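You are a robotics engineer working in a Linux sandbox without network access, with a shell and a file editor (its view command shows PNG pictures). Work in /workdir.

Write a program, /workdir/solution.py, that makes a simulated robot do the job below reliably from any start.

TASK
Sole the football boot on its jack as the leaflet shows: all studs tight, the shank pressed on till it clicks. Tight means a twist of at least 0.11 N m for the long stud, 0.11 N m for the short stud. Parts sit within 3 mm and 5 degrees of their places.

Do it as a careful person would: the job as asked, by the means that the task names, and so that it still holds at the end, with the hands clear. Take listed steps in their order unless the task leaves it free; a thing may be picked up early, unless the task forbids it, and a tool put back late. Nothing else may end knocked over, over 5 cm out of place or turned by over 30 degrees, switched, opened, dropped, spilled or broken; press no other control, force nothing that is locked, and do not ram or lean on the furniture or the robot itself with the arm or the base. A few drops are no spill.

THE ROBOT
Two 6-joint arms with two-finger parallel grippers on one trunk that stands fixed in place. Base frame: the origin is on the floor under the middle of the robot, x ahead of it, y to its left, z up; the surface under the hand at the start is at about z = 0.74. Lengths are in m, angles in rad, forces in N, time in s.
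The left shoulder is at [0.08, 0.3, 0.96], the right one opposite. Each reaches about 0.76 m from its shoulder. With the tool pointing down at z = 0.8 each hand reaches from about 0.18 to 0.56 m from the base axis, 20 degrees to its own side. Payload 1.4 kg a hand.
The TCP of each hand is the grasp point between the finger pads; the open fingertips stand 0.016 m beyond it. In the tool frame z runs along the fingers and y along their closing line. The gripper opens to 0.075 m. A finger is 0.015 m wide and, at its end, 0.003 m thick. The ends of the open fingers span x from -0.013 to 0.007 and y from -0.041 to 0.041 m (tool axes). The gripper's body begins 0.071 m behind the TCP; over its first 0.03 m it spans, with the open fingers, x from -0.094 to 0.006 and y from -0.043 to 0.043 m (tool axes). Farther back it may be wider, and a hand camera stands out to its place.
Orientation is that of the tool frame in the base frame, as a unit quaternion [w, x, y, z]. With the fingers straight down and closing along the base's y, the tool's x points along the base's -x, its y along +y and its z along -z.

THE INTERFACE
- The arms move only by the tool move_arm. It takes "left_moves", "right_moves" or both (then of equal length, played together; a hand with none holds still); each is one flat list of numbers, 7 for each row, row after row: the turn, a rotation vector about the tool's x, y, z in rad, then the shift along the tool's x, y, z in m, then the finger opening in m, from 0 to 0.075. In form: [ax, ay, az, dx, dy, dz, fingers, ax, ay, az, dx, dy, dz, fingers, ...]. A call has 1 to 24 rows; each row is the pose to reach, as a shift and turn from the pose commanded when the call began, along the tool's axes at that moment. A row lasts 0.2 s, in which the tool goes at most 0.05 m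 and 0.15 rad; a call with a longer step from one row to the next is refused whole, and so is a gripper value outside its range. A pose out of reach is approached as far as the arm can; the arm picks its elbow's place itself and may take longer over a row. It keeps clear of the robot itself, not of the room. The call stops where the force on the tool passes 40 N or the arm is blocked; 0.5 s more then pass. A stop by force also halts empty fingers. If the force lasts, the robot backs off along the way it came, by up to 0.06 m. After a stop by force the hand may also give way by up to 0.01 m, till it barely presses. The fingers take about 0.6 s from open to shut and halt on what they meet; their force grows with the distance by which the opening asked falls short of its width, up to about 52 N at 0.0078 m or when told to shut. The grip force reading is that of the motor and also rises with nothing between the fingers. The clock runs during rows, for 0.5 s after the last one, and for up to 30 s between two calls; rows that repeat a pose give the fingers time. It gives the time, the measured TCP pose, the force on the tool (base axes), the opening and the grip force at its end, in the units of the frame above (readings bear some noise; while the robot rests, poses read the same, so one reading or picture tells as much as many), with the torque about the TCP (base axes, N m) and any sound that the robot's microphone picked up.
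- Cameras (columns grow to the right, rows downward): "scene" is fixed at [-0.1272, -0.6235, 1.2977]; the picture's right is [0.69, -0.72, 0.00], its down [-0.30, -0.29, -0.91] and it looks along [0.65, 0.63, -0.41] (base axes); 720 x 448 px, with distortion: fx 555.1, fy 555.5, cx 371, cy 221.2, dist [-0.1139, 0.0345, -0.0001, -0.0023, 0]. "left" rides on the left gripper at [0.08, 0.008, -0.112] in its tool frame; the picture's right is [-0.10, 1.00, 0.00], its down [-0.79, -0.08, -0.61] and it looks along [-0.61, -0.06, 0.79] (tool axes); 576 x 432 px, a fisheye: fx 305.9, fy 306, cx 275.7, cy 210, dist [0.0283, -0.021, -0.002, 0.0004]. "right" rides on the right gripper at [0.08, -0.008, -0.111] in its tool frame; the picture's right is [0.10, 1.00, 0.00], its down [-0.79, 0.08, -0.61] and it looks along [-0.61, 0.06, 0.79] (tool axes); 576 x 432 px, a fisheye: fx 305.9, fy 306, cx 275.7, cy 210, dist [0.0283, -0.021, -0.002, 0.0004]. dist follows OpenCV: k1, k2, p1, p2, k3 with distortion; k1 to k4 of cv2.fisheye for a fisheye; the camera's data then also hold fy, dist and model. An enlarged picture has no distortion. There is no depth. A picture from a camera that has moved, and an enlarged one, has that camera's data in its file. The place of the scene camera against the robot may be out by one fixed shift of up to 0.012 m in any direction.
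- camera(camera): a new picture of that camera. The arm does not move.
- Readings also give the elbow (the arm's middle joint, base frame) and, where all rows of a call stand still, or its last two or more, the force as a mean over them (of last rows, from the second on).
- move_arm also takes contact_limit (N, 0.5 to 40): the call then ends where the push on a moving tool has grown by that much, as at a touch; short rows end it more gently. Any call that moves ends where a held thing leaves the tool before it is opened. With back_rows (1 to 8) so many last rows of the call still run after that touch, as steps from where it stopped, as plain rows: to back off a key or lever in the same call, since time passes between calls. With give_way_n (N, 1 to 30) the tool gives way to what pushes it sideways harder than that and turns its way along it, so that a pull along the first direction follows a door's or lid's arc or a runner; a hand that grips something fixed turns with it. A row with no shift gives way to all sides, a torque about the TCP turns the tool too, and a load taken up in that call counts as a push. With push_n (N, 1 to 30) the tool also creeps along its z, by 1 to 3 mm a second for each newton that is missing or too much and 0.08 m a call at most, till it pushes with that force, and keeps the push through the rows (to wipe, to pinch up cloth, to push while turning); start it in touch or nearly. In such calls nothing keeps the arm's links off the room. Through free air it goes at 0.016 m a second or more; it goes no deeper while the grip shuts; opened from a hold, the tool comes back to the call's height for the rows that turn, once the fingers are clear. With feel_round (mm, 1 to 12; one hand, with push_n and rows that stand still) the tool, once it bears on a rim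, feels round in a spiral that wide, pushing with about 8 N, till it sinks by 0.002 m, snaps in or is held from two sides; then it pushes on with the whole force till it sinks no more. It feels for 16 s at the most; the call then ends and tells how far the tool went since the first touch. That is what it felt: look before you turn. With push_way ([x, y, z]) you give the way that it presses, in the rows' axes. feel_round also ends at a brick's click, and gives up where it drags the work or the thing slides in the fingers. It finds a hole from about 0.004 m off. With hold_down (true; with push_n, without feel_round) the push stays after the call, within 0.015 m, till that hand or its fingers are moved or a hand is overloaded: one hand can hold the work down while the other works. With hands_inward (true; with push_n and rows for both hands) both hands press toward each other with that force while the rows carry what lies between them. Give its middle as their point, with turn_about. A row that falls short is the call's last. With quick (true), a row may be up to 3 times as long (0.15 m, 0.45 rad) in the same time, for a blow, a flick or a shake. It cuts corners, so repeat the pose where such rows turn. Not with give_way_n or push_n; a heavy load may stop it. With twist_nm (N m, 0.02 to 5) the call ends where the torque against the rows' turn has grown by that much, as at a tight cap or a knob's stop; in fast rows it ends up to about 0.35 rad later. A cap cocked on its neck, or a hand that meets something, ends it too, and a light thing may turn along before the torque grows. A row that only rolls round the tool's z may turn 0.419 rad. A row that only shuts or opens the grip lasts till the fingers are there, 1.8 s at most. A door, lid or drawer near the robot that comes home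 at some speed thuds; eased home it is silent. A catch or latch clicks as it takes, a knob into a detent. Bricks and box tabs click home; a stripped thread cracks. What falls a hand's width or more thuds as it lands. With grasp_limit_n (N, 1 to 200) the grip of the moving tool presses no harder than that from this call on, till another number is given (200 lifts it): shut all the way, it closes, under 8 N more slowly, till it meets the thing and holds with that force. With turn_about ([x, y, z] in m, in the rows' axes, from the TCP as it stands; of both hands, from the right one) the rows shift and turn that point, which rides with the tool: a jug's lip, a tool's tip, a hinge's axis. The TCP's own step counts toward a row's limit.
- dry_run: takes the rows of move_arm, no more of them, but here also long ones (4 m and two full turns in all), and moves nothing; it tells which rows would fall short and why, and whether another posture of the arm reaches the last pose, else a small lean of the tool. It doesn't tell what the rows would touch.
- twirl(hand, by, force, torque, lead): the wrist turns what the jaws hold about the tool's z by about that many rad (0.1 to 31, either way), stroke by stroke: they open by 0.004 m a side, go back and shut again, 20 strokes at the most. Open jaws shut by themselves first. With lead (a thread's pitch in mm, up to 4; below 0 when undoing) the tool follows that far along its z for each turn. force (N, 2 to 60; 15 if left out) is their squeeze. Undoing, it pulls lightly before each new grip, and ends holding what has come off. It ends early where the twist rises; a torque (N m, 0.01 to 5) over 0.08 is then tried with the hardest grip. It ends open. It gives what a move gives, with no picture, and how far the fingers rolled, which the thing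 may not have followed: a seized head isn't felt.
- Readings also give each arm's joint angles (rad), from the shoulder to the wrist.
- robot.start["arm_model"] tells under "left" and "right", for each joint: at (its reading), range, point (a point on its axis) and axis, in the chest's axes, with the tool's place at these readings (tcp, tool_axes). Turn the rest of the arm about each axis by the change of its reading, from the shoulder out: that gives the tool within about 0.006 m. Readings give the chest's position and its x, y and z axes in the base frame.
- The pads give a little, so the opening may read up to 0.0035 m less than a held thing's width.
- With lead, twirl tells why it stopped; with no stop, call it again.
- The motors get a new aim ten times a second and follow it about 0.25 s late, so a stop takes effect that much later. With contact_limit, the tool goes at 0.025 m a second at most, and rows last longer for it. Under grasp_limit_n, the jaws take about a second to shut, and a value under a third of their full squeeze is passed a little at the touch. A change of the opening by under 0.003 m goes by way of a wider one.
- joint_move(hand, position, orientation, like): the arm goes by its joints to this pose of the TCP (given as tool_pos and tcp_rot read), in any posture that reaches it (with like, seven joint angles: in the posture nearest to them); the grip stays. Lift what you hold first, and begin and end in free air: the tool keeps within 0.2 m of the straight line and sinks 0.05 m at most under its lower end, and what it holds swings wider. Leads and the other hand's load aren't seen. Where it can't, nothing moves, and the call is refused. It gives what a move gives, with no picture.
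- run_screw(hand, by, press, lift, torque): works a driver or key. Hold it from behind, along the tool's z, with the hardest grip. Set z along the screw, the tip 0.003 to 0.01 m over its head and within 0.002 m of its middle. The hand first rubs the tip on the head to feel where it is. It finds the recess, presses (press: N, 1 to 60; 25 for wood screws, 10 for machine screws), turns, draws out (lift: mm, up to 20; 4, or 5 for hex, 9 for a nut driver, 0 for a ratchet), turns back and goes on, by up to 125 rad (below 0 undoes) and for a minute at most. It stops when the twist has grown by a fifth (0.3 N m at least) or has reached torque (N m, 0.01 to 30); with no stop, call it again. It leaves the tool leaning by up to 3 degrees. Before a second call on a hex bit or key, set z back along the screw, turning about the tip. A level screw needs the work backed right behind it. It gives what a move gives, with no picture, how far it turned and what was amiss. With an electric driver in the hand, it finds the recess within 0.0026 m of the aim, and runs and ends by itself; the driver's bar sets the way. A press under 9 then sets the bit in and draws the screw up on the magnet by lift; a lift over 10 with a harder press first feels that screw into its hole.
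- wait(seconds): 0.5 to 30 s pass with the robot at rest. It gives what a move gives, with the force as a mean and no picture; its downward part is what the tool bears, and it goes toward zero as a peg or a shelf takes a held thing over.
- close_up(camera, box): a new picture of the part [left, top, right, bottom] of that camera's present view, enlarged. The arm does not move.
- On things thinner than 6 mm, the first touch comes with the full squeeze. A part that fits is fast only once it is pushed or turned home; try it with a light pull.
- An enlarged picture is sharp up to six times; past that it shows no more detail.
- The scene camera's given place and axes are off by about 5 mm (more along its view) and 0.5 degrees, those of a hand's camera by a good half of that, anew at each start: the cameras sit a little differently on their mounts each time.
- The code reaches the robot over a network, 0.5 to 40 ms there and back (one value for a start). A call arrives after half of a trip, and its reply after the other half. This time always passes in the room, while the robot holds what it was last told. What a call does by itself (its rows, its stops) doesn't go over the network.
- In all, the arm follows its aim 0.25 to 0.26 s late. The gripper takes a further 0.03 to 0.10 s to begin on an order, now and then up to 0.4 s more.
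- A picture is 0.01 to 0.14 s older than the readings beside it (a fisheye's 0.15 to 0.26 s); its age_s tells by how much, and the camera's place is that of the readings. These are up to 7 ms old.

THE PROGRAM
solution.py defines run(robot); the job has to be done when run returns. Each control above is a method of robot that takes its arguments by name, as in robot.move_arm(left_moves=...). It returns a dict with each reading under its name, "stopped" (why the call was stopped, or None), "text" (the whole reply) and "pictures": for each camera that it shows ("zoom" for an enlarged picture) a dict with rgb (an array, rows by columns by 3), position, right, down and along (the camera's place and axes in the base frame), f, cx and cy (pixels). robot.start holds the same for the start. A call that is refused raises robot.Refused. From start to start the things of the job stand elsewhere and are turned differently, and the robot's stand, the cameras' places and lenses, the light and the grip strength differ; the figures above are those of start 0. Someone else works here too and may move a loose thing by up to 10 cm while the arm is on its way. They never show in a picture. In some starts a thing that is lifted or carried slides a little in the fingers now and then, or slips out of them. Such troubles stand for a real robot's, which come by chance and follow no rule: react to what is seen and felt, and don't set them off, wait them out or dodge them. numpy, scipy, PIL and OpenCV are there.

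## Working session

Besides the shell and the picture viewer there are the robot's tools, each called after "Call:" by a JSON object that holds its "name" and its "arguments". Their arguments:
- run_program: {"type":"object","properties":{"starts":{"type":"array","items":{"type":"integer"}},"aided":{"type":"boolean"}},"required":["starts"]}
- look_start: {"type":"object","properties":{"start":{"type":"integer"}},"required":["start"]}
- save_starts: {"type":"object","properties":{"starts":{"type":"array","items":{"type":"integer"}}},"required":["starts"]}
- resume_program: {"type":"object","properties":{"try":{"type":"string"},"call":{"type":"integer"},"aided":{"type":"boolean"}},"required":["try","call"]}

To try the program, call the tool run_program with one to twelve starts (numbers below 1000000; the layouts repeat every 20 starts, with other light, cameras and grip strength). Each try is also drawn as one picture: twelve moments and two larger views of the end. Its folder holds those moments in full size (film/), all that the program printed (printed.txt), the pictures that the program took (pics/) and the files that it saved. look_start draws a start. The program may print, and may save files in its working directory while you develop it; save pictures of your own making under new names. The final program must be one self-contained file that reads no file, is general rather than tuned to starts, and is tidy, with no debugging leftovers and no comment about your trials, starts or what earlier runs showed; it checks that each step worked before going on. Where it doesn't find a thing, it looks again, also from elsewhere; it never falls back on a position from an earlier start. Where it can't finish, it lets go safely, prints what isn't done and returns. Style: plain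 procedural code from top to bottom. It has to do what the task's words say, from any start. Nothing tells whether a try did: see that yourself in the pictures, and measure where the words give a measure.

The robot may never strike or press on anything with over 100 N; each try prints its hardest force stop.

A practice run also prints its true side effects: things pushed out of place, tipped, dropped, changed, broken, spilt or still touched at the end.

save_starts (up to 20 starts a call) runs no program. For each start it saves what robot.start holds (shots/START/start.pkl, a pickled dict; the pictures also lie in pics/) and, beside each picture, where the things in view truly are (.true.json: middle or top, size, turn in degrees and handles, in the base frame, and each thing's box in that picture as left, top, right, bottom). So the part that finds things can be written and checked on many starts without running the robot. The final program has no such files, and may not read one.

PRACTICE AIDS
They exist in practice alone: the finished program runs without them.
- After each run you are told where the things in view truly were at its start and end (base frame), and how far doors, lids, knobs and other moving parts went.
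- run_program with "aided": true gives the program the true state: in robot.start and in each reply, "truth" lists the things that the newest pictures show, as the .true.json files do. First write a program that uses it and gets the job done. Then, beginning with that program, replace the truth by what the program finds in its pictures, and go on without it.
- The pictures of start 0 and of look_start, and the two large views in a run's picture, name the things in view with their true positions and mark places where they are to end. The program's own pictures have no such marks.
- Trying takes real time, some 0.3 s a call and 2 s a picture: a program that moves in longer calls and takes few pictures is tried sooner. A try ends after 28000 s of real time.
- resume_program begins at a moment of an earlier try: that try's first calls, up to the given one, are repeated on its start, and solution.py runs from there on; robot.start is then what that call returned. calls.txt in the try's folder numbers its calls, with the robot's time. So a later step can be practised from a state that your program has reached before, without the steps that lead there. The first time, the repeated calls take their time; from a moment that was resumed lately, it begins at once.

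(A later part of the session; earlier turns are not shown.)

```bash
cd /workdir && cat src/g_shank.py src/h_way.py src/i_plate.py
```

```text
# ---------------------------------------------------------------- the shank
# Its frame lies amid the upper face, x along the long side.

SHANK_RING = rounded(0.0692, 0.021, 0.009, 70)
SHANK_THICK = 0.008
SHANK_HOLES = np.array([[-0.021, 0, 0], [0.021, 0, 0]])


def shank_rim(eye):
    return slab(*SHANK_RING, SHANK_THICK, 0.0005, eye, LIGHT, 1)


def shank_outline(eye):
    return np.vstack([shank_rim(eye)] + [arc(c, 0.003, eye - c, 160, LIGHT, 1, 12) for c in SHANK_HOLES])


def is_dark(rgb):
    light = rgb.max(2)
    return light < 0.6 * np.median(light[light > 3])


def find_shank(picture, level):
    return locate(picture, is_dark, SHANK_RING[0], shank_outline, level, 0.002, 0.7)


# ---------------------------------------------------------------- ways, searches and grips

TABLE = 0.74
CAMERA_HULL = np.array([*product((0.05, 0.092), (-0.02, 0.02), (-0.1, -0.13))])
PALM_HULL = np.array([*product((0.006, -0.04), (-0.045, 0.045), [-0.03]),
                      *product((0.006, -0.044, -0.094), (-0.05, 0, 0.05), (-0.071, -0.1)),
                      *product((-0.01, -0.044, -0.08), (-0.035, 0, 0.035), (-0.14, -0.18, -0.22)), *CAMERA_HULL])
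HULL = np.array([*product([0.006], (-0.041, 0, 0.041), [0.016]), *PALM_HULL])


def clearance(hand, T, hull=HULL):
    """How far the hand at this pose stays from the boot and its studs."""
    W = S["boot"].get(hand, S["boot"].get(OTHER[hand]))
    if W is None:
        return 1.0
    X = apply(inv(W) @ T, hull)
    edge, out = (a[::4, :2] for a in PLATE_RING)
    nearest = np.linalg.norm(X[:, None, :2] - edge, axis=2).argmin(1)
    beside = ((X[:, :2] - edge[nearest]) * out[nearest]).sum(1)
    return np.maximum(beside - 0.008, X[:, 2] - 0.019).min()


def off_holder(X):
    """How far these points stay from the stud holder."""
    X = apply(inv(S["holder"]), X)
    return np.maximum((np.abs(X[:, :2]) - [0.075, 0.05]).max(1), X[:, 2]).min()


def below(hand):
    """Where a thing that leaves the hand comes down: on the boot or on the table."""
    T, W = tool(hand), S["boot"][hand]
    over_boot = clearance(hand, shift(z=-1) @ T, np.zeros((1, 3))) < 0
    return np.r_[T[:2, 3], W[2, 3] if over_boot else TABLE]


def ease(hand, T):
    """How well the arm can work at this pose beside the boot; below 0 it cannot."""
    return min(room(hand, T) - 0.2, 20 * (clearance(hand, T) - 0.012))


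def ease_at(hand, T):
    """The same for a grip, which is approached from above."""
    return min(ease(hand, T), ease(hand, shift(z=0.05) @ T))


def way_round(hand, A, T):
    """Poses from A to T, on a short way that keeps the hand well off the boot."""
    def backed(P, distance, height):
        return shift(*unit(P[:2, 0]) * distance, height) @ P

    def length(corners):
        return np.linalg.norm(np.diff([P[:3, 3] for P in corners], axis=0), axis=1).sum()

    middle = nudge(A, gap(A, T) / 2)
    steps = list(product((0, 0.07, 0.14, 0.21), (0, 0.04, 0.1)))
    routes = [[A, T]] + [[A, shift(-back, 0, up) @ middle, T] for back, up in steps[1:]]
    routes += [[A] + [backed(A, *a)] * any(a) + [backed(T, *b)] * any(b) + [T] for a, b in product(steps, steps)]
    need = min(0.02, clearance(hand, A), clearance(hand, T)) - 0.006
    best = (np.inf, None)
    for corners in sorted(routes, key=length):
        if length(corners) > best[0]:
            break
        way = [P for a, b in zip(corners, corners[1:]) for P in line(a, b)]
        clear = np.array([clearance(hand, P) for P in way])
        cost = length(corners) + 3 * np.maximum(0.028 - clear, 0).sum()
        if clear.min() >= need and cost < best[0] and all(room(hand, P) > 0.1 for P in corners[1:-1]):
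            best = (cost, way)
    if best[1] is None:
        raise Failed(f"the {hand} hand finds no way round the boot")
    return best[1]


def travel(hand, T, opening=None, rise=0.0):
    """Rises, then goes to T; where it is stopped, it tries again from higher up. False if it does not get there."""
    if not rise and np.abs(gap(S["aim"][hand], T)).max() < 1e-4:
        return True
    for attempt in range(3):
        while rise > 0.004 and room(hand, shift(z=rise) @ S["aim"][hand]) < 0.05:
            rise /= 2
        A = shift(z=rise) @ S["aim"][hand]
        first = line(S["aim"][hand], A, 0.02) if rise else []
        if play(hand, first + way_round(hand, A, T) + [T] * 3, opening) or np.linalg.norm(gap(tool(hand), T)[:3]) < 0.025:
            return True
        rise = 0.05
    return False


def park(hand, rise=0.0):
    travel(hand, tool_at((0.36, 0.33 * SIDE[hand], 0.97), 0, 25), rise=rise)


def search(hand, find, point):
    """What find(picture) gives: looks at the point first, then round about it and from other sides."""
    around = sorted(product((0, -0.1, 0.1), (0, 0.13, -0.13)), key=np.linalg.norm)
    for turn, (x, y) in [(0, around[0]), (-25, around[0]), (25, around[0])] + [(0, step) for step in around[1:]]:
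        spot = np.asarray(point) + [x, y, 0]
        for elevation, distance in ((55, 0.28), (45, 0.27), (36, 0.28), (30, 0.33)):
            T = viewing(spot, bearing(hand, spot) + turn, elevation, distance)
            if ease(hand, T) > 0:
                travel(hand, T, OPEN)
                found = find(look(hand))
                if found is not None:
                    return found
                break
    return None


def follow(hand, W, model, rough=None, least=0.6, slack=FREE):
    """Pose in a new picture of a thing that was at W, or None if it is there no more."""
    W, share = track(look(hand), W, model, slack=slack, rough=rough)
    return W if share > least else None


def take(hand, W, renew, grip, opening, widths, within, hover=0.0):
    """Grips the thing at W and lifts it; grip is the tool's pose in its frame, renew(W) its pose in a new picture.

    Where the fingers have little room, they line up at the height hover and go straight down from there.
    Returns the thing's pose in the tool's axes, or None with the hand open above the place.
    """
    seen = [W]

    def target():
        seen.append(renew(seen[-1]))
        return None if seen[-1] is None else shift(z=hover) @ seen[-1] @ grip

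    travel(hand, shift(z=0.04) @ W @ grip, opening)
    if steer(hand, target, within, above=0.012 - 0.7 * hover) is not None:
        if hover:
            lift(hand, gap(tool(hand), seen[-1] @ grip)[2] - 0.001, 0.002, rest=2)
            print("  down", np.round(gap(tool(hand), seen[-1] @ grip) * 1000, 1))  # DEV
        G = inv(tool(hand)) @ seen[-1]
        fingers(hand, 0)
        if widths[0] < width(hand) < widths[1]:
            if target() is not None:
                print("  on closing", fmt(inv(G) @ inv(tool(hand)) @ seen[-1]), width(hand))  # DEV
                G = inv(tool(hand)) @ seen[-1]
            lift(hand, 0.045)
            return G
        fingers(hand, opening)
    lift(hand, 0.04, 0.02)
    return None


# ---------------------------------------------------------------- step 2: the plate

PLATE_GRIP = corner_at((-0.033, 0.008, -0.004), 4.6, 48)


def see_boot(hand, point):
    """Finds the bare boot; the hand stays where it looked from."""
    for turn, elevation, distance in ((0, 32, 0.28), (-15, 38, 0.28), (15, 30, 0.32), (0, 45, 0.3), (0, 28, 0.38)):
        travel(hand, viewing(point, -43 * SIDE[hand] + turn, elevation, distance), OPEN)
        W = find_sockets(look(hand), point[2])
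        if W is not None:
            W, share = track(zoom(hand, W[:3, 3], 0.13), W, socket_outline, 3)
            if share > 0.5:
                S["boot"][hand] = W
                return
    raise Failed("the boot is not found")


def take_plate(point):
    """The left hand picks the plate up by its waist."""
    for attempt in range(4):
        W = search("left", lambda picture: find_plate(picture, point[2]), point)
        if W is None:
            point = np.array([0.48, 0.28, TABLE + 0.013])
            W = search("left", lambda picture: find_plate(picture, point[2]), point)
        if W is None:
            raise Failed("the plate is not found")
        point = W[:3, 3]
        renew = lambda W: follow("left", W, plate_outline, plate_rim)
        G = take("left", W, renew, PLATE_GRIP, OPEN, (0.05, 0.064), (0.002, 0.0012))
        if G is not None:
            return G
    raise Failed("the plate cannot be gripped")


def plate_on_boot(W):
    """The plate's pose, expected near W, as the right camera sees it."""
    picture = zoom("right", S["boot"]["right"][:3, 3], 0.15)
    W, share = track(picture, W, plate_outline, rough=plate_rim)
    print(" plate on boot", fmt(inv(S["boot"]["right"]) @ W), round(share, 2))  # DEV
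    return W if share > 0.6 else find_plate(look("right"), W[2, 3])


def seated(W):
    D = inv(S["boot"]["right"]) @ W
    return np.abs(apply(D, SOCKETS) - SOCKETS).max(0) @ [0.2, 0.2, 1] < 0.0032


def lay_plate(G):
    """The left hand lays the held plate over the sockets, guided by the right camera. True once it lies home."""
    boot = S["boot"]["right"]
    link = [boot @ inv(S["boot"]["left"])]      # from the left hand's readings to the right hand's

    def over_boot(height):
        W = plate_on_boot(link[-1] @ tool("left") @ G)
        if W is None:
            return None
        link.append(W @ inv(tool("left") @ G))
        return inv(link[-1]) @ boot @ shift(z=height) @ inv(G)

    over = corrected("left", S["boot"]["left"] @ shift(z=0.04) @ inv(G))
    lift("left", over[2, 3] + 0.01 - S["aim"]["left"][2, 3], 0.03)
    go("left", over, step=0.025, rest=3)
    for attempt in range(6):
        if steer("left", lambda: over_boot(0.009), (0.0009, 0.002)) is not None:
            lift("left", -0.013, 0.003, rest=2)
            if over_boot(0) is not None and seated(link[-1] @ tool("left") @ G):
                break
    else:
        raise Failed("the plate does not go over the sockets")
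    fingers("left", OPEN)
    lift("left", 0.04, rest=1)
    W = plate_on_boot(boot)
    return W is not None and seated(W)


def fit_plate():
    point = np.array([0.53, 0.38, TABLE + 0.019])
    for attempt in range(4):
        try:
            G = take_plate(point)
            checkpoint("plateheld")  # DEV
            if lay_plate(G):
                return
        except Slipped as reason:
            print(reason)
            W = plate_on_boot(S["boot"]["right"])
            if W is not None and seated(W):
                return
        point = below("left") + 0.009 * UP
    raise Failed("the plate does not lie on the sockets")
```

```bash
cd /workdir && cat src/j_stud.py
```

```text
# ---------------------------------------------------------------- steps 3 and 4: the studs

STUD_WIDTHS = (0.0135, 0.0185)
WIDE, LOOSE, GENTLE, FIRM = 0.038, 0.032, 0.014, 0.0105     # finger openings asked for
THREAD = 1950                # degrees from the socket's mouth to the seat
SPARE = 3                    # the socket that both hands reach


def see_sole(hand):
    """Renews the plate's pose on the boot, as this hand's readings have it."""
    aim = S["aim"][hand]
    for attempt in range(4):
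        picture = look(hand)
        W, share = track(picture, S["boot"][hand], sole_outline, rough=plate_rim)
        if share < 0.75: print("  sole share", hand, share)  # DEV
        if share < 0.62:
            W = find_plate(picture, S["boot"][hand][2, 3])
        if W is not None:
            S["boot"][hand] = W
            if attempt:
                go(hand, aim, step=0.01, rest=3)
            return
        lift(hand, 0.012 * attempt, rest=3)
    raise Failed(f"the {hand} camera does not find the boot")


def socket(hand, k):
    return upright(S["boot"][hand], SOCKETS[k])


def see_socket(hand, k):
    see_sole(hand)
    return socket(hand, k)


def facing_socket(hand, k):
    return bearing(hand, socket(hand, k)[:3, 3])


def stud_grip(yaw, lean=40):
    return corner_at((0.0005, 0, 0.0028), yaw, lean)


def survey_holder(hand):
    """Finds the holder and renews the list of the studs on it."""
    def find(picture):
        H = find_holder(picture, TABLE + HOLDER_THICK)
        studs = None if H is None else studs_on(picture, H)
        return None if studs is None else (H, studs)

    found = search(hand, find, S["holder"][:3, 3])
    if found is None:
        raise Failed("the stud holder is not found")
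    S["holder"], S["stock"] = found
    print(" stock", S["stock"])  # DEV


def best_stud(hand, colour):
    """Place on the holder, heading and lean for the easiest grip on a stud of this colour, or None if none is in reach."""
    best = (0, None)
    for i, lean, turn in product(S["stock"], (40, 45), (0, -15, 15, -30, 30)):
        if S["stock"][i] == colour:
            X = apply(S["holder"], PLACES[i])
            yaw = bearing(hand, X) + turn
            score = min(ease_at(hand, shift(*X) @ stud_grip(yaw, lean)), 0.7) * (1 - abs(turn) / 300) * (1 if lean == 40 else 0.5)
            best = max(best, (score, (i, yaw, lean)), key=lambda b: b[0])
    return best[1]


def take_stud(hand, colour):
    """Picks a stud from the holder. Returns its pose in the tool's axes, or None if none is in this hand's reach."""
    for attempt in range(4):
        survey_holder(hand)
        choice = best_stud(hand, colour)
        if choice is None:
            return None
        i, yaw, lean = choice
        grip = inv(S["holder"]) @ upright(S["holder"], PLACES[i]) @ stud_grip(yaw, lean)
        G = take(hand, S["holder"], lambda H: follow(hand, H, holder_outline), grip, WIDE, STUD_WIDTHS, (0.002, 0.0015))
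        if G is not None:
            del S["stock"][i]
            return centred(G @ shift(*PLACES[i]))
    raise Failed(f"a {colour} stud cannot be gripped")


def centred(G):
    """A held stud's frame, midway between the fingers and headed like the hand."""
    ahead = unit(np.cross([0, 1.0, 0], G[:3, 2]))
    R = np.c_[ahead, np.cross(G[:3, 2], ahead), G[:3, 2]]
    return frame(R, G[:3, 3] * [1, 0, 1])


def close_look(hand, k):
    """Enlarged picture of a socket, with its camera's pose in the frame of the socket's bore."""
    picture = zoom(hand, socket(hand, k)[:3, 3] + 0.004 * UP, 0.04)
    W, share = track(picture, S["boot"][hand], sole_outline, 8, NEAR)
    if share > 0.6:
        S["boot"][hand] = W
    else:
        print("  close share", hand, share)  # DEV
        see_sole(hand)
    return seen_from(socket(hand, k) @ S["bore"], picture)


def see_bore(hand, k):
    """Measures how the bore lies in the plate's hole, and returns the picture."""
    S["bore"] = np.eye(4)
    picture = close_look(hand, k)
    bore, share, _ = fit([picture], np.eye(4), bore_outline, (4, 3, 2, 1.5), (0.001, 0.001, 1e-5, 1e-5, 1e-5, 1e-5))
    print("  bore", hand, fmt(bore), round(share, 2))  # DEV
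    if share > 0.6:
        S["bore"] = bore
    return seen_from(S["bore"], picture)


def in_mouth(place):
    return place is not None and np.linalg.norm(place[:2]) < 0.0013 and place[2] < 0.0018


def set_in(hand, k, G, yaw):
    """Presses the held stud's spigot into a socket while the other hand's camera watches from the side.

    Returns the stud's pose in the hand, and the socket's frame as the hand's commands have it.
    """
    watcher = OTHER[hand]
    travel(hand, socket(hand, k) @ shift(z=0.035) @ spin(yaw) @ inv(G))
    views = [viewing(socket(watcher, k)[:3, 3], 75 if watcher == "right" else -50, 18, d) for d in (0.28, 0.3, 0.32, 0.35)]
    travel(watcher, max(views, key=lambda T: min(room(watcher, T), 0.35)), OPEN)
    see_sole(watcher)
    for attempt in range(5):
        back = steer(hand, lambda: see_socket(hand, k) @ shift(z=SPIGOT + 0.006) @ spin(yaw) @ inv(G), (0.002, 0.002))
        if back is None:
            continue
        tip = apply(see_bore(hand, k)["tool"] @ G, -SPIGOT * UP)
        come_down(hand, shift(*socket(hand, k)[:3, :3] @ -tip) @ S["aim"][hand], back)
        centre = S["aim"][hand] @ G @ spin(-yaw) @ shift(z=-SPIGOT)
        lift(hand, -0.012, 0.0025, rest=2)
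        pictures = [close_look(hand, k), close_look(watcher, k)]
        X, place = pictures[0]["tool"] @ G, spigot_place(pictures)
        print("  stud", ypr(X), "place", None if place is None else np.round(place * 1000, 1), width(hand))  # DEV
        if in_mouth(place) or k == SPARE and X[2, 3] < 0.002 and (place is None or place[2] < 0):
            park(watcher)
            return G, centre
        if place is not None:
            X[:3, 3] = place + 0.0047 * UP
            G = centred(inv(pictures[0]["tool"]) @ X)
        lift(hand, 0.025, rest=2)
    raise Failed("a stud does not go into its socket")


def swing(A, B, start, stop, grip, step, height=0.0):
    """Tool poses that turn about a stud from one heading to another, while its frame drifts from A to B."""
    parts = np.linspace(0, 1, int(np.ceil(abs(stop - start) / step)) + 1)[1:]
    return [nudge(A, gap(A, B) * f) @ shift(z=height * min(1, 3 * f, 4 * (1 - f))) @ spin(start + (stop - start) * f) @ grip
            for f in parts]


def swing_range(hand, k):
    """Highest and lowest heading at which the hand can turn a stud in this socket."""
    middle = facing_socket(hand, k)
    reached = [half for half in range(28, 56, 3)
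               if min(room(hand, socket(hand, k) @ stud_grip(middle + side * half)) for side in (-1, 1)) > 0.35]
    half = max(reached, default=25)
    return middle + half, middle - half


def start_stud(hand, k, G, low):
    """Sets the held stud in and gives it its first turn. Returns the socket's frame as the hand's commands have it."""
    yaw = facing_socket(hand, k) + 25
    for attempt in range(3):
        G, centre = set_in(hand, k, G, yaw)
        checkpoint(f"in{k}")  # DEV
        pressed = S["aim"][hand] @ G @ spin(-yaw)
        turn = swing(pressed, pressed, yaw, low, inv(G), 7)
        play(hand, turn + turn[-1:])
        if in_mouth(spigot_place([close_look(hand, k)])):
            lift(hand, 0.006, 0.003)
            fingers(hand, WIDE)
            return centre
        lift(hand, 0.025, rest=2)
    raise Failed("a stud does not take its thread")


def screw_home(hand, k, centre, high, low):
    """Turns a started stud stroke by stroke, from the high heading to the low, until the fingers slip on it."""
    ends = {high: centre, low: centre}

    def way(start, stop, step, height=0.0):
        return [ends[start] @ stud_grip(start)] + swing(ends[start], ends[stop], start, stop, stud_grip(0), step, height)

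    def line_up(start, stop):
        """Swings the open fingers to one end, and corrects that end by a picture."""
        poses = way(start, stop, 18, 0.004)
        play(hand, [S["aim"][hand]] + line(S["aim"][hand], poses[0]) + poses[1:] + poses[-1:] * 3, WIDE, quick=True)
        miss = gap(tool(hand), see_socket(hand, k) @ stud_grip(stop))
        print("   end", round(stop), np.round(miss * 1000, 1))  # DEV
        ends[stop] = nudge(ends[stop], 0.8 * miss)
        return np.linalg.norm(miss[:3]) < 0.0035

    line_up(low, high)
    line_up(high, low)
    twists, turned, tight, lined_up, resisting = [], 0, 0, False, False
    for stroke in range(int(2 * THREAD / (high - low))):
        if lined_up:
            way_back = [S["aim"][hand]] + way(low, high, 22, 0.004)[1:] + [ends[high] @ stud_grip(high)]
        elif line_up(low, high):
            way_back = []
        else:
            line_up(high, low)
            continue
        part = 0.5 if resisting else 1          # fingers that slip round a tight stud for long climb off it
        turn = way(high, low, 12)
        turn = turn[:1 + round(part * (len(turn) - 1))]
        squeeze = GENTLE if len(twists) < 3 else FIRM
        done = play(hand, way_back + turn, [LOOSE] * len(way_back) + [squeeze] * len(turn), quick=True)
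        done = done and STUD_WIDTHS[0] < width(hand) < STUD_WIDTHS[1]
        if done:
            twist = S["read"][hand + "_ft_torque"][2]
            tight = tight + 1 if len(twists) > 5 and twist > np.median(twists) + 0.13 else 0
            twists.append(twist)
            turned += part * (high - low)
        lined_up = done and part == 1 and len(twists) % 6 > 0
        resisting = tight > 0 or not done
        if tight == 2:
            break
    print(" twists", twists, "turned", round(turned), "range", round(high), round(low), "strokes", stroke + 1)  # DEV
    fingers(hand, LOOSE)
    lift(hand, 0.045, 0.015)
    if tight < 2:
        raise Failed("a stud does not get tight")
    if turned < 0.8 * THREAD:
        raise Failed("a stud jams before it is home")


def relay_stud(colour):
    """The right hand stands a stud in the spare socket, and the left hand picks it up from there."""
    park("left")
    G = take_stud("right", colour)
    if G is None:
        raise Failed(f"no {colour} stud is in reach")
    set_in("right", SPARE, G, facing_socket("right", SPARE))
    lift("right", 0.004, 0.004)
    fingers("right", WIDE)
    park("right", rise=0.05)
    grip = stud_grip(facing_socket("left", SPARE))
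    for attempt in range(3):
        G = take("left", socket("left", SPARE), lambda K: see_socket("left", SPARE), grip, WIDE, STUD_WIDTHS, (0.002, 0.0015))
        if G is not None:
            return centred(G @ S["bore"])
    raise Failed(f"a {colour} stud cannot be handed on")


def fit_stud(hand, k, colour):
    park(OTHER[hand])
    G = take_stud(hand, colour) if hand == "right" or best_stud(hand, colour) else None
    if G is None and hand == "left":
        G = relay_stud(colour)
    if G is None:
        raise Failed(f"no {colour} stud is in reach")
    high, low = swing_range(hand, k)
    centre = start_stud(hand, k, G, low)
    S["empty"].remove(k)
    screw_home(hand, k, centre, high, low)
    checkpoint(f"home{k}")  # DEV
```

```bash
cd /workdir && cat src/k_shank.py src/m_run.py src/z_dev.py; cat dev/L.py; cat dev/pk.py; cat dev/ls.py
```

```text
# ---------------------------------------------------------------- step 5: the shank
# Only the left hand can press it on, holding it by its ends. From any other grip it is first laid within that hand's reach.

SHANK_LEVEL = TABLE + SHANK_THICK
ON_PEGS = shift(*PEGS.mean(0) + SHANK_THICK * UP)
PEG_HEIGHT = 0.0073
BY_ENDS, BY_SIDES = (0.064, 0.073), (0.017, 0.04)       # finger openings that hold it
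PRESS_LEAN = 30


def shank_grip(turn, lean):
    return spin(turn) @ corner_at((-0.0015, 0, 0.0018 - SHANK_THICK), 0, lean)


def grip_score(hand, T):
    """How easy a grip is, up to 1; below 0 the hand cannot make it."""
    aside = abs((heading(T) - bearing(hand, T[:3, 3])) % 360 - 180)
    if aside > 62:
        return -1
    above = shift(z=0.05) @ T
    return min(1, (62 - aside) / 20, (off_holder(apply(T, CAMERA_HULL)) + 0.004) / 0.025,
               *((room(hand, P) - 0.15) / 0.45 for P in (T, above)), *(clearance(hand, P, PALM_HULL) / 0.025 for P in (T, above)))


def shank_grips(hand, W):
    """The grips within reach, the best first: heading in the shank's frame, slant to it, and lean.

    A slanting grip by the sides turns the shank straight.
    """
    W = shift(W[0, 3], W[1, 3], max(W[2, 3], SHANK_LEVEL)) @ spin(heading(W))
    scores = {}
    for turn, slant, lean in [*product((90, -90), [0], (30, 35, 42, 48)), *product((0, 180), range(-40, 41, 10), (30, 35, 42, 48))]:
        worth = 2 if fit_to_press(hand, turn, lean) else 1 - abs(slant) / 100 - abs(turn % 180) / 400 - lean / 300
        scores[turn, slant, lean] = worth * grip_score(hand, W @ shank_grip(turn + slant, lean))
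    return sorted((grip for grip in scores if scores[grip] > 0), key=scores.get, reverse=True)


def fit_to_press(hand, turn, lean):
    return hand == "left" and turn % 180 and lean == PRESS_LEAN


def take_shank(hand):
    """Picks the shank up. Returns the grip's heading and lean, or None if it is not in this hand's reach."""
    for attempt in range(4):
        point = S["shank"]
        W = search(hand, lambda picture: find_shank(picture, point[2]), point)
        grips = [] if W is None else shank_grips(hand, W)
        print(" shank", hand, None if W is None else ypr(W), grips[:4])  # DEV
        if W is not None:
            S["shank"] = W[:3, 3]
        if not grips:
            return None
        turn, slant, lean = grips[attempt // 2 % len(grips)]
        renew = lambda W: follow(hand, W, shank_outline, shank_rim, slack=LEVEL)
        widths, within, hover = (BY_ENDS, (0.001, 0.003), 0.011) if turn % 180 else (BY_SIDES, (0.0025, 0.0015), 0)
        if take(hand, W, renew, shank_grip(turn + slant, lean), OPEN, widths, within, hover) is not None:
            return turn % 180, lean
    return None


def pass_shank(hand, G):
    """Lays the held shank on a free spot where the left hand can take it by its ends."""
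    def score(W):
        by_ends = max(grip_score("left", W @ shank_grip(turn, PRESS_LEAN)) for turn in (90, -90))
        return min(grip_score(hand, W @ inv(G)), by_ends, off_holder(W[None, :3, 3]) / 0.05 - 1)

    W = max((shift(0.38, y, SHANK_LEVEL) @ spin(yaw) for y in (0.12, 0.18, 0.06) for yaw in range(0, 360, 15)), key=score)
    print(" spot", ypr(W), score(W))  # DEV
    travel(hand, shift(z=0.04) @ W @ inv(G), rise=0.03)
    go(hand, corrected(hand, shift(z=0.018) @ W @ inv(G)), step=0.01, rest=0)
    touch_down(hand, 0.05)
    fingers(hand, min(width(hand) + 0.025, OPEN))
    lift(hand, 0.05, 0.015)
    S["shank"] = W[:3, 3]


def sole_close_up():
    picture = zoom("left", (S["boot"]["left"] @ ON_PEGS)[:3, 3] + 0.01 * UP, 0.085)
    W, share = track(picture, S["boot"]["left"], sole_outline, 12, NEAR, rough=plate_rim)
    if share > 0.55:
        S["boot"]["left"] = W
    else:
        see_sole("left")
    return picture


def pegs_showing(picture):
    """Whether both pegs show their yellow tips where the holes of the seated shank lie, with its dark body between."""
    patch = np.array([*product(*[np.linspace(-0.0015, 0.0015, 5)] * 2, [PEG_HEIGHT])])
    shares = []
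    for X in (PEGS[0], PEGS[1], PEGS.mean(0), PEGS[0] - [0.008, 0, 0], PEGS[1] + [0.008, 0, 0]):
        uv = pixels(picture, apply(S["boot"]["left"], X + patch))
        shares.append(is_yellow(np.stack([sample(c, uv) for c in cv2.split(picture["rgb"].astype(np.float32))], 1)).mean())
    print("  pegs", shares)  # DEV
    return min(shares[:2]) > 0.4 and max(shares[2:]) < 0.2


def press_shank(G):
    """Lines the held shank up over the pegs and presses it on until it clicks."""
    seen = []

    def held():
        return nudge(G, np.median(seen[-3:], axis=0)) if seen else G

    def hover():
        picture = sole_close_up()
        expected, slack = picture["tool"] @ held(), (0.004, 0.004, 0.004, 0.05, 0.03, 0.05)
        X, share, _ = fit([picture], expected, shank_outline, (3, 2, 2), slack, hand_mask)
        if share < 0.9:
            X, share = max((X, share), track(picture, expected, shank_outline, 8, slack, rough=shank_rim), key=lambda f: f[1])
        print("  shank", ypr(inv(S["boot"]["left"] @ ON_PEGS) @ X), round(share, 2), "in hand", fmt(inv(G) @ inv(picture["tool"]) @ X))  # DEV
        if share > 0.7:
            seen.append(gap(G, inv(picture["tool"]) @ X))
        return S["boot"]["left"] @ ON_PEGS @ shift(z=PEG_HEIGHT + 0.003) @ inv(held())

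    travel("left", S["boot"]["left"] @ ON_PEGS @ shift(z=0.04) @ inv(G), rise=0.03)
    see_sole("left")
    for attempt in range(4):
        if steer("left", hover, (0.0008, 0.0015), above=0.004) is None:
            continue
        checkpoint("pegs")  # DEV
        lined_up, clicked = S["aim"]["left"], False
        for step in range(8 + 2 * attempt):
            lift("left", -0.006, 0.002)
            clicked = any(sound in str(S["read"].get("heard")) for sound in ("snap", "click"))
            if clicked:
                lift("left", -0.009, 0.003)
                break
        print("  pressed", step, clicked)  # DEV
        go("left", shift(z=-0.013) @ lined_up, step=0.008)
        if clicked or pegs_showing(sole_close_up()):
            fingers("left", OPEN)
            lift("left", 0.03, rest=2)
            see_sole("left")
            return pegs_showing(sole_close_up())
        lift("left", 0.02, rest=2)
    raise Failed("the shank does not go onto its pegs")


def fit_shank():
    hand = "right"
    for attempt in range(8):
        park(OTHER[hand])
        try:
            grip = take_shank(hand)
            checkpoint("shank" + hand)  # DEV
            if grip is None:
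                S["shank"][2], hand = SHANK_LEVEL, OTHER[hand]
            elif not fit_to_press(hand, *grip):
                pass_shank(hand, inv(shank_grip(*grip)))
                hand = "left"
            elif press_shank(inv(shank_grip(*grip))):
                return
            else:
                S["shank"] = (S["boot"]["left"] @ ON_PEGS)[:3, 3]
        except Slipped as reason:
            print(reason)
            S["shank"] = below(hand) + SHANK_THICK * UP
    raise Failed("the shank cannot be picked up")


# ---------------------------------------------------------------- the job

def prepare():
    """Calibrates the hands' cameras, finds the boot, and notes where to begin looking for the parts."""
    pause()
    for hand in HANDS:
        calibrate(hand)
    for hand in HANDS:
        lift(hand, 0.08, 0.03)
    for hand in HANDS:
        see_boot(hand, np.array([0.54, 0.09, 0.905]))
    checkpoint("seen")  # DEV


def fit_long_studs():
    park("left")
    survey_holder("right")
    for k in (0, 1):
        fit_stud("left", k, "red")


def fit_short_studs():
    for hand, k in (("left", 2), ("right", 3), ("right", 4), ("right", 5)):
        fit_stud(hand, k, "silver")


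def clear_hands():
    """Sets down what is still held, and takes both hands away from the work."""
    for hand in HANDS:
        try:
            if S["opening"][hand] == 0 and width(hand) > 0.004:
                travel(hand, tool_at((0.36, 0.24 * SIDE[hand], TABLE + 0.07), 0, 35), rise=0.04)
                touch_down(hand, tool(hand)[2, 3] - TABLE + 0.01)
            if S["opening"][hand] < LOOSE:
                fingers(hand, min(width(hand) + 0.02, OPEN))
            park(hand, rise=0.04)
        except (Failed, S["robot"].Refused) as reason:
            print(f"The {hand} hand could not be parked: {reason}")


def run(robot):
    robot = Counting(robot); VERB[0] = 0  # DEV
    begin(robot)
    S["holder"] = shift(0.44, -0.15, TABLE + HOLDER_THICK)
    S["shank"] = np.array([0.57, -0.15, SHANK_LEVEL])
    steps = [("sole plate", fit_plate), ("long studs", fit_long_studs), ("short studs", fit_short_studs), ("shank", fit_shank)]
    steps = [steps[i] for i in STEPS]  # DEV
    try:
        prepare()
        while steps:
            steps[0][1]()
            checkpoint("done" + steps[0][0].replace(" ", ""))  # DEV
            steps.pop(0)
    except (Failed, robot.Refused) as reason:
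        print(f"Not done: {', '.join(name for name, _ in steps)} ({reason}).")
    except Exception: import traceback; print(traceback.format_exc())  # DEV
    clear_hands()
    if not steps:
        print("The plate lies on the boot, all studs are tight, and the shank has clicked on.")
    dump()  # DEV


import pickle, time, inspect
np.set_printoptions(suppress=True, linewidth=220)
LOG=[]; T0=time.time(); NCALL=[0]
def extra(r):
    return [l for l in r['text'].split('\n') if not l.startswith(('time_s','left_','right_','chest','left joints','right joints'))]
VERB=[2]
def lag(hand):
    return np.linalg.solve(forward(hand, joints(hand))[1], gap(tool(hand), S['aim'][hand]))
def trace(h,options=None):
    if not VERB[0] and not extra(S['read']): return
    r=S['read']; e=gap(S['aim'][h],tool(h))
    print(h[0],'t=%.1f'%r['time_s'],'err',np.round(e[:3]*1000,1),'lag',np.round(lag(h)*1000).astype(int),'F',r[h+'_contact_force'],'T',r[h+'_ft_torque'],'w',r[h+'_gripper_width'],r[h+'_finger_force'],*extra(r))
def keep(p):
    LOG.append(dict({k:v for k,v in p.items() if k!='layers'},name=S.get('tag',''),read={k:v for k,v in S['read'].items() if k not in('pictures','text')},aim=dict(S['aim']),boot=dict(S['boot']),empty=list(S['empty']),by=[f.function for f in inspect.stack()[2:6]]))
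def dump():
    pickle.dump(dict(LOG=LOG,S={k:v for k,v in S.items() if k not in ('robot','read')}),open('log.pkl','wb'))
    print('real time',round(time.time()-T0))
def fmt(T):
    return str(np.round(T[:3,3]*1000,1))+' '+str(np.round(np.degrees(rotvec(T[:3,:3])),2))
def ypr(T):
    return '%s yaw %.1f tilt %s'%(np.round(T[:3,3]*1000,1),heading(T),np.round(np.degrees(T[:2,2]),1))
class Counting:
    def __init__(s,r,n=0): s.r=r; s.start=r.start; s.Refused=r.Refused; NCALL[0]=n
    def __getattr__(s,k):
        f=getattr(s.r,k)
        def g(**a):
            NCALL[0]+=1
            return f(**a)
        return g
def checkpoint(name):
    d={k:v for k,v in S.items() if k not in ('robot','read')}
    d['read']={k:v for k,v in S['read'].items() if k!='pictures'}; d['ncall']=NCALL[0]
    pickle.dump(d,open('cp_%s.pkl'%name,'wb')); print('== checkpoint',name,'call',NCALL[0],'t',S['read']['time_s'],'real',round(time.time()-T0))
def restore(robot,run,name):
    import glob
    S.update(pickle.load(open(glob.glob('/workdir/runs/%s*/cp_%s.pkl'%(run,name))[0],'rb'))); S['robot']=Counting(robot,S['ncall'])
def truth(name):
    return [t for t in S['read'].get('truth',[]) if t['name']==name]
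STEPS=[0,1,2,3]
import sys,glob; sys.path.insert(0,'/workdir/dev')
exec(''.join(open(f).read() for f in sorted(glob.glob('/workdir/src/[a-z]_*.py'))))
from mont import mont
def load(run):
    d=pickle.load(open(glob.glob(f'/workdir/runs/{run}*/log.pkl')[0],'rb')); S.update(d['S']); return d['LOG']
def dev(p):
    p=dict(p,layers=colour_layers(p['rgb']))
    if 'read' in p: S['read']=p['read']
    return p
def overlay(p,O=None,k=2,mask=None,pts=None,crop=None):
    im=p['rgb'][:,:,::-1].copy()
    if mask is not None: im[mask>0]=(im[mask>0]*.7+np.array([60,0,0])).astype(np.uint8)
    o=np.zeros(2)
    if crop is not None:
        c,hw=crop; hw=np.broadcast_to(hw,2); o=np.clip(np.round(c-hw),0,np.array(im.shape[1::-1])-2*hw).astype(int); im=im[o[1]:o[1]+2*hw[1],o[0]:o[0]+2*hw[0]]
    im=cv2.resize(im,None,fx=k,fy=k,interpolation=cv2.INTER_CUBIC)
    if O is not None:
        for q in pixels(p,O[:,:3]): cv2.circle(im,tuple(((q-o+.5)*k-.5).round().astype(int).clip(-9999,9999)),1,(255,255,0),-1)
    if pts is not None:
        for q in pts: cv2.circle(im,tuple(((q-o+.5)*k-.5).round().astype(int).clip(-9999,9999)),2,(255,0,255),-1)
    return im
def offline(s=0):
    class R0: start=pickle.load(open(f'/workdir/shots/{s}/start.pkl','rb'))
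    begin(R0); return R0.start
from L import *
L=load(sys.argv[1]); idx=eval('np.r_[%s]'%sys.argv[2]); cols=int(sys.argv[3]) if len(sys.argv)>3 else 3; sc=float(sys.argv[4]) if len(sys.argv)>4 else .8
ims=[]
for i in idx:
    im=L[i]['rgb'][:,:,::-1]
    if im.shape[:2]!=(432,576): im=cv2.resize(im,None,fx=432/im.shape[0],fy=432/im.shape[0],interpolation=cv2.INTER_AREA)
    ims.append(im)
mont(ims,'/workdir/dev/m1.png',cols,sc,labels=['%d %s %.1f'%(i,L[i]['camera'],L[i]['read']['time_s']) for i in idx])
from L import *
LOG=load(sys.argv[1])
for i,p in enumerate(LOG):
    c=p['camera']; r=p['read']
    print(i,c,'zoom' if p.get('model')!='fisheye' else 'fish','t=%.1f'%r['time_s'],'w',r['left_gripper_width'],r['right_gripper_width'],np.round(p['tool'][:3,3]*1000) if 'tool' in p else '')
```

```bash
cd /workdir/dev && grep -n -A3 -B1 "spigot" ../runs/033_start48/printed.txt | head -120; python pk.py 033_start48 33,54,63 3 1.0
```

```text
34-  bore left [ 0.4 -0.1  0. ] [-0.  0.  0.] 1.0
35:  spigot [ 0.4 -0.7] [1.2 0. ] [0.18 0.39]
36-  stud [2.9 0.7 2.7] yaw 11.9 tilt [-0.4 -0.4] place [-0.8 -0.5  0.6] 0.0157
37-== checkpoint in0 call 71 t 98.4 real 195
38:  spigot [0.6] [0.2] [0.11]
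39-   miss [  0.4   1.8 -17.4  -0.1 -20.3   5.3]
40-   miss [  0.5   0.7 -10.6  -3.8  17.2  -7.2]
41-   miss [-0.2  0.1  0.5  1.9  7.8  1.4]
--
43-  close share right 0.04477611940298507
44:  spigot [1.8 0.9] [ 0.2 -0.2] [0.22 0.38]
45-  stud [ 3.  -1.   3.7] yaw 11.9 tilt [-1.   0.4] place [ 0.6 -1.7  0. ] 0.0159
46-   miss [ 2.6  0.1 -1.8 -3.7 -8.3  2.7]
47-   miss [-1.   0.5 -7.1  4.7 13.6  4.8]
--
49-  bore left [ 0.8 -0.4  0. ] [-0.  0. -0.] 0.97
50:  spigot [0.3 1.9] [2. 2.] [0.21 0.25]
51-  stud [2.  0.1 5.9] yaw 12.0 tilt [-1.2  0.3] place [ 1.9 -0.   2. ] 0.0159
52-   miss [ 0.5 -0.7 -1.1  0.9 -7.8  4.4]
53-   miss [-1.9  1.7 -7.2  3.   5.3 -4.9]
--
55-  bore left [ 0.8 -0.4  0. ] [-0.  0. -0.] 1.0
56:  spigot [0.2 1. ] [1.5 1. ] [0.21 0.22]
57-  stud [1.7 0.1 6.1] yaw 12.1 tilt [-1.4  0. ] place [ 1.  -0.   1.2] 0.0159
58-== checkpoint in0 call 111 t 150.6 real 322
59:  spigot [-1.] [1.2] [0.11]
60-   miss [ -1.3  -0.8 -25.6  -2.8  -5.2   1. ]
61-   miss [ 1.3 -0.3 -2.7  0.3  3.3  7. ]
62-   miss [ 0.3  0.2  0.2  6.2 -3.1  0.3]
--
64-  close share right 0.0547945205479452
65:  spigot [0.5 1.2] [1.5 0.5] [0.23 0.24]
66-  stud [ 2.1 -0.1  6. ] yaw 12.7 tilt [-2.3  0.3] place [ 1.2 -0.3  1. ] 0.0159
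67-== checkpoint in0 call 129 t 178.0 real 383
68:  spigot [-1.] [1.2] [0.12]
69-   end 42 [-1.3 -0.6  1.8  5.2 -6.8 -4.4]
70-   end -68 [ -1.    2.    2.    4.3   9.7 -10.7]
71-   end 42 [ 0.8  1.6  2.   5.2 -5.4  0.4]
--
89-  bore right [-0.5  0.4 -0. ] [-0.  0. -0.] 1.0
90:  spigot [-7.2 -0.9] [1.5 3. ] [0.   0.37]
91-  stud [ 1.2  0.2 -0.2] yaw 38.4 tilt [-0.3 -0.1] place None 0.0159
92-   miss [  4.1  -0.3 -38.4   0.9 -10.3  -5.1]
93-   miss [ -3.1   0.3 -14.4   6.5   9.8   6.1]
--
99-  bore left [0.2 0.3 0. ] [-0.  0.  0.] 0.94
100:  spigot [0.1 0. ] [0.  0.2] [0.29 0.39]
101-  stud [-0.2 -0.3  4.3] yaw 10.9 tilt [-0.2  0.1] place [-0.  -0.1  0.1] 0.0157
102-== checkpoint in1 call 226 t 386.9 real 805
103:  spigot [0.2] [0.] [0.13]
104-   end 41 [-1.5 -3.5  1.6 19.9  0.5  3.8]
105-   end -69 [-2.2 -2.2  2.1 11.1 11.5 -4.5]
106-   end 41 [-0.5  0.9  1.5  0.7  0.6  0.3]
--
130-  bore left [-0.3  0.2 -0. ] [0. 0. 0.] 0.94
131:  spigot [0.1 0.1] [0. 0.] [0.32 0.42]
132-  stud [ 2.8 -0.3  3.1] yaw -0.9 tilt [-0.8  0.2] place [ 0.1 -0.1  0. ] 0.0159
133-== checkpoint in2 call 307 t 567.7 real 1135
134:  spigot [0.1] [-0.2] [0.2]
135-   end 20 [-1.2 -4.9 -4.3  1.1 13.4 -0.4]
136-   end -72 [ 0.6 -2.6 -4.7  1.6 21.3 -6.4]
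137-   end 20 [-0.6 -0.1 -2.1 -0.1  3.  -2.1]
--
154-  bore right [-0.4  0.4  0. ] [-0.  0.  0.] 1.0
155:  spigot [ 0.  -0.1] [0.  1.5] [0.44 0.26]
156-  stud [0.3 0.4 3.9] yaw 63.4 tilt [-0.1 -0.2] place [0.  0.1 0.8] 0.0159
157-== checkpoint in3 call 379 t 737.3 real 1464
158:  spigot [-0.1] [0.] [0.42]
159-  sole share right 0.4961832061068702
160- locate plate_outline [538.5  97.7 924. ] yaw -89.4 tilt [-4.  -1.8] 0.57 0.86 0.00010197466882785808
161-   end 87 [ 6.6 -2.1 -2.3  8.6  1.9 -3.9]
```

View /workdir/dev/m1.png

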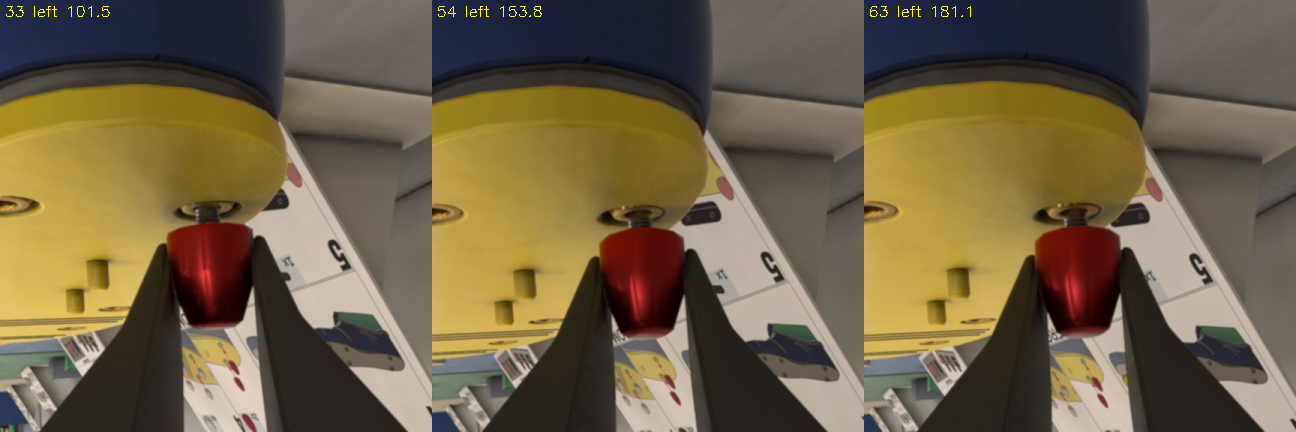

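```bash
cd /workdir && grep -h "spigot" runs/02[5-9]*/printed.txt runs/03*/printed.txt | awk '{print}' | grep -v "\] \[.* .*\] \[.* .*\]" | sort | uniq -c | sort -k1,1n | head -80; echo; grep -h "spigot" runs/02[5-9]*/printed.txt runs/03*/printed.txt | wc -l; grep -h "close share\|sole share" runs/033*/printed.txt | sort | head -40
```

```text
      1   spigot [ 1.1  3.6 11.4] yaw -15.0 tilt [ 0.2 -0. ] 0.4 slid [ 0.3  4.  -0.5]
      1   spigot [ 1.7 -0.  16.2] yaw 38.7 tilt [-0.3  0.1] 0.52 slid [-0.5 -0.1  2.5]
      1   spigot [-0.1] [-0.2] [0.22]
      1   spigot [-0.1] [-0.2] [0.25]
      1   spigot [-0.1] [0.] [0.25]
      1   spigot [-0.1] [0.] [0.2]
      1   spigot [-0.1] [0.] [0.36]
      1   spigot [-0.1] [0.] [0.43]
      1   spigot [-0.2  0.1  7.5] yaw -14.5 tilt [-0.8 -0.6] 0.5 slid [ 1.6 -0.4 -3. ]
      1   spigot [-0.2] [-0.2] [0.17]
      1   spigot [-0.2] [0.2] [0.24]
      1   spigot [-0.2] [0.] [0.31]
      1   spigot [-0.2] [0.] [0.33]
      1   spigot [-0.2] [0.] [0.34]
      1   spigot [-0.2] [0.] [0.38]
      1   spigot [-0.2] [0.] [0.43]
      1   spigot [-0.2] [0.] [0.4]
      1   spigot [-0.3] [-0.2] [0.22]
      1   spigot [-0.4] [-0.2] [0.44]
      1   spigot [-0.5] [0.] [0.25]
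      1   spigot [-1.5 -1.2 11.3] yaw 37.8 tilt [ 0.1 -0.1] 0.75 slid [-1.1 -1.2  2. ]
      1   spigot [-1.6 -0.1 10.1] yaw -15.0 tilt [0.  0.5] 0.87 slid [ 0.2 -0.1 -1. ]
      1   spigot [-1.8  4.6 12.6] yaw -9.9 tilt [0.6 0. ] 0.38 slid [-1.4  4.7  0. ]
      1   spigot [-1.] [1.2] [0.11]
      1   spigot [-1.] [1.2] [0.12]
      1   spigot [0.1] [-0.2] [0.2]
      1   spigot [0.1] [0.2] [0.15]
      1   spigot [0.1] [0.8] [0.26]
      1   spigot [0.1] [0.] [0.38]
      1   spigot [0.2] [0.] [0.13]
      1   spigot [0.6] [0.2] [0.11]
      1   spigot [0.] [-0.2] [0.35]
      1   spigot [0.] [0.] [0.2]
      1   spigot [0.] [0.] [0.38]
      2   spigot [-0.1] [0.] [0.37]
      2   spigot [-0.1] [0.] [0.42]
      2   spigot [-0.1] [0.] [0.46]
      2   spigot [-0.1] [0.] [0.4]

86
  close share right 0.04477611940298507
  close share right 0.0547945205479452
  close share right 0.5401459854014599
  sole share right 0.16666666666666666
  sole share right 0.2440944881889764
  sole share right 0.34108527131782945
  sole share right 0.36428571428571427
  sole share right 0.4142857142857143
  sole share right 0.4708029197080292
  sole share right 0.4961832061068702
  sole share right 0.6343283582089553
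```

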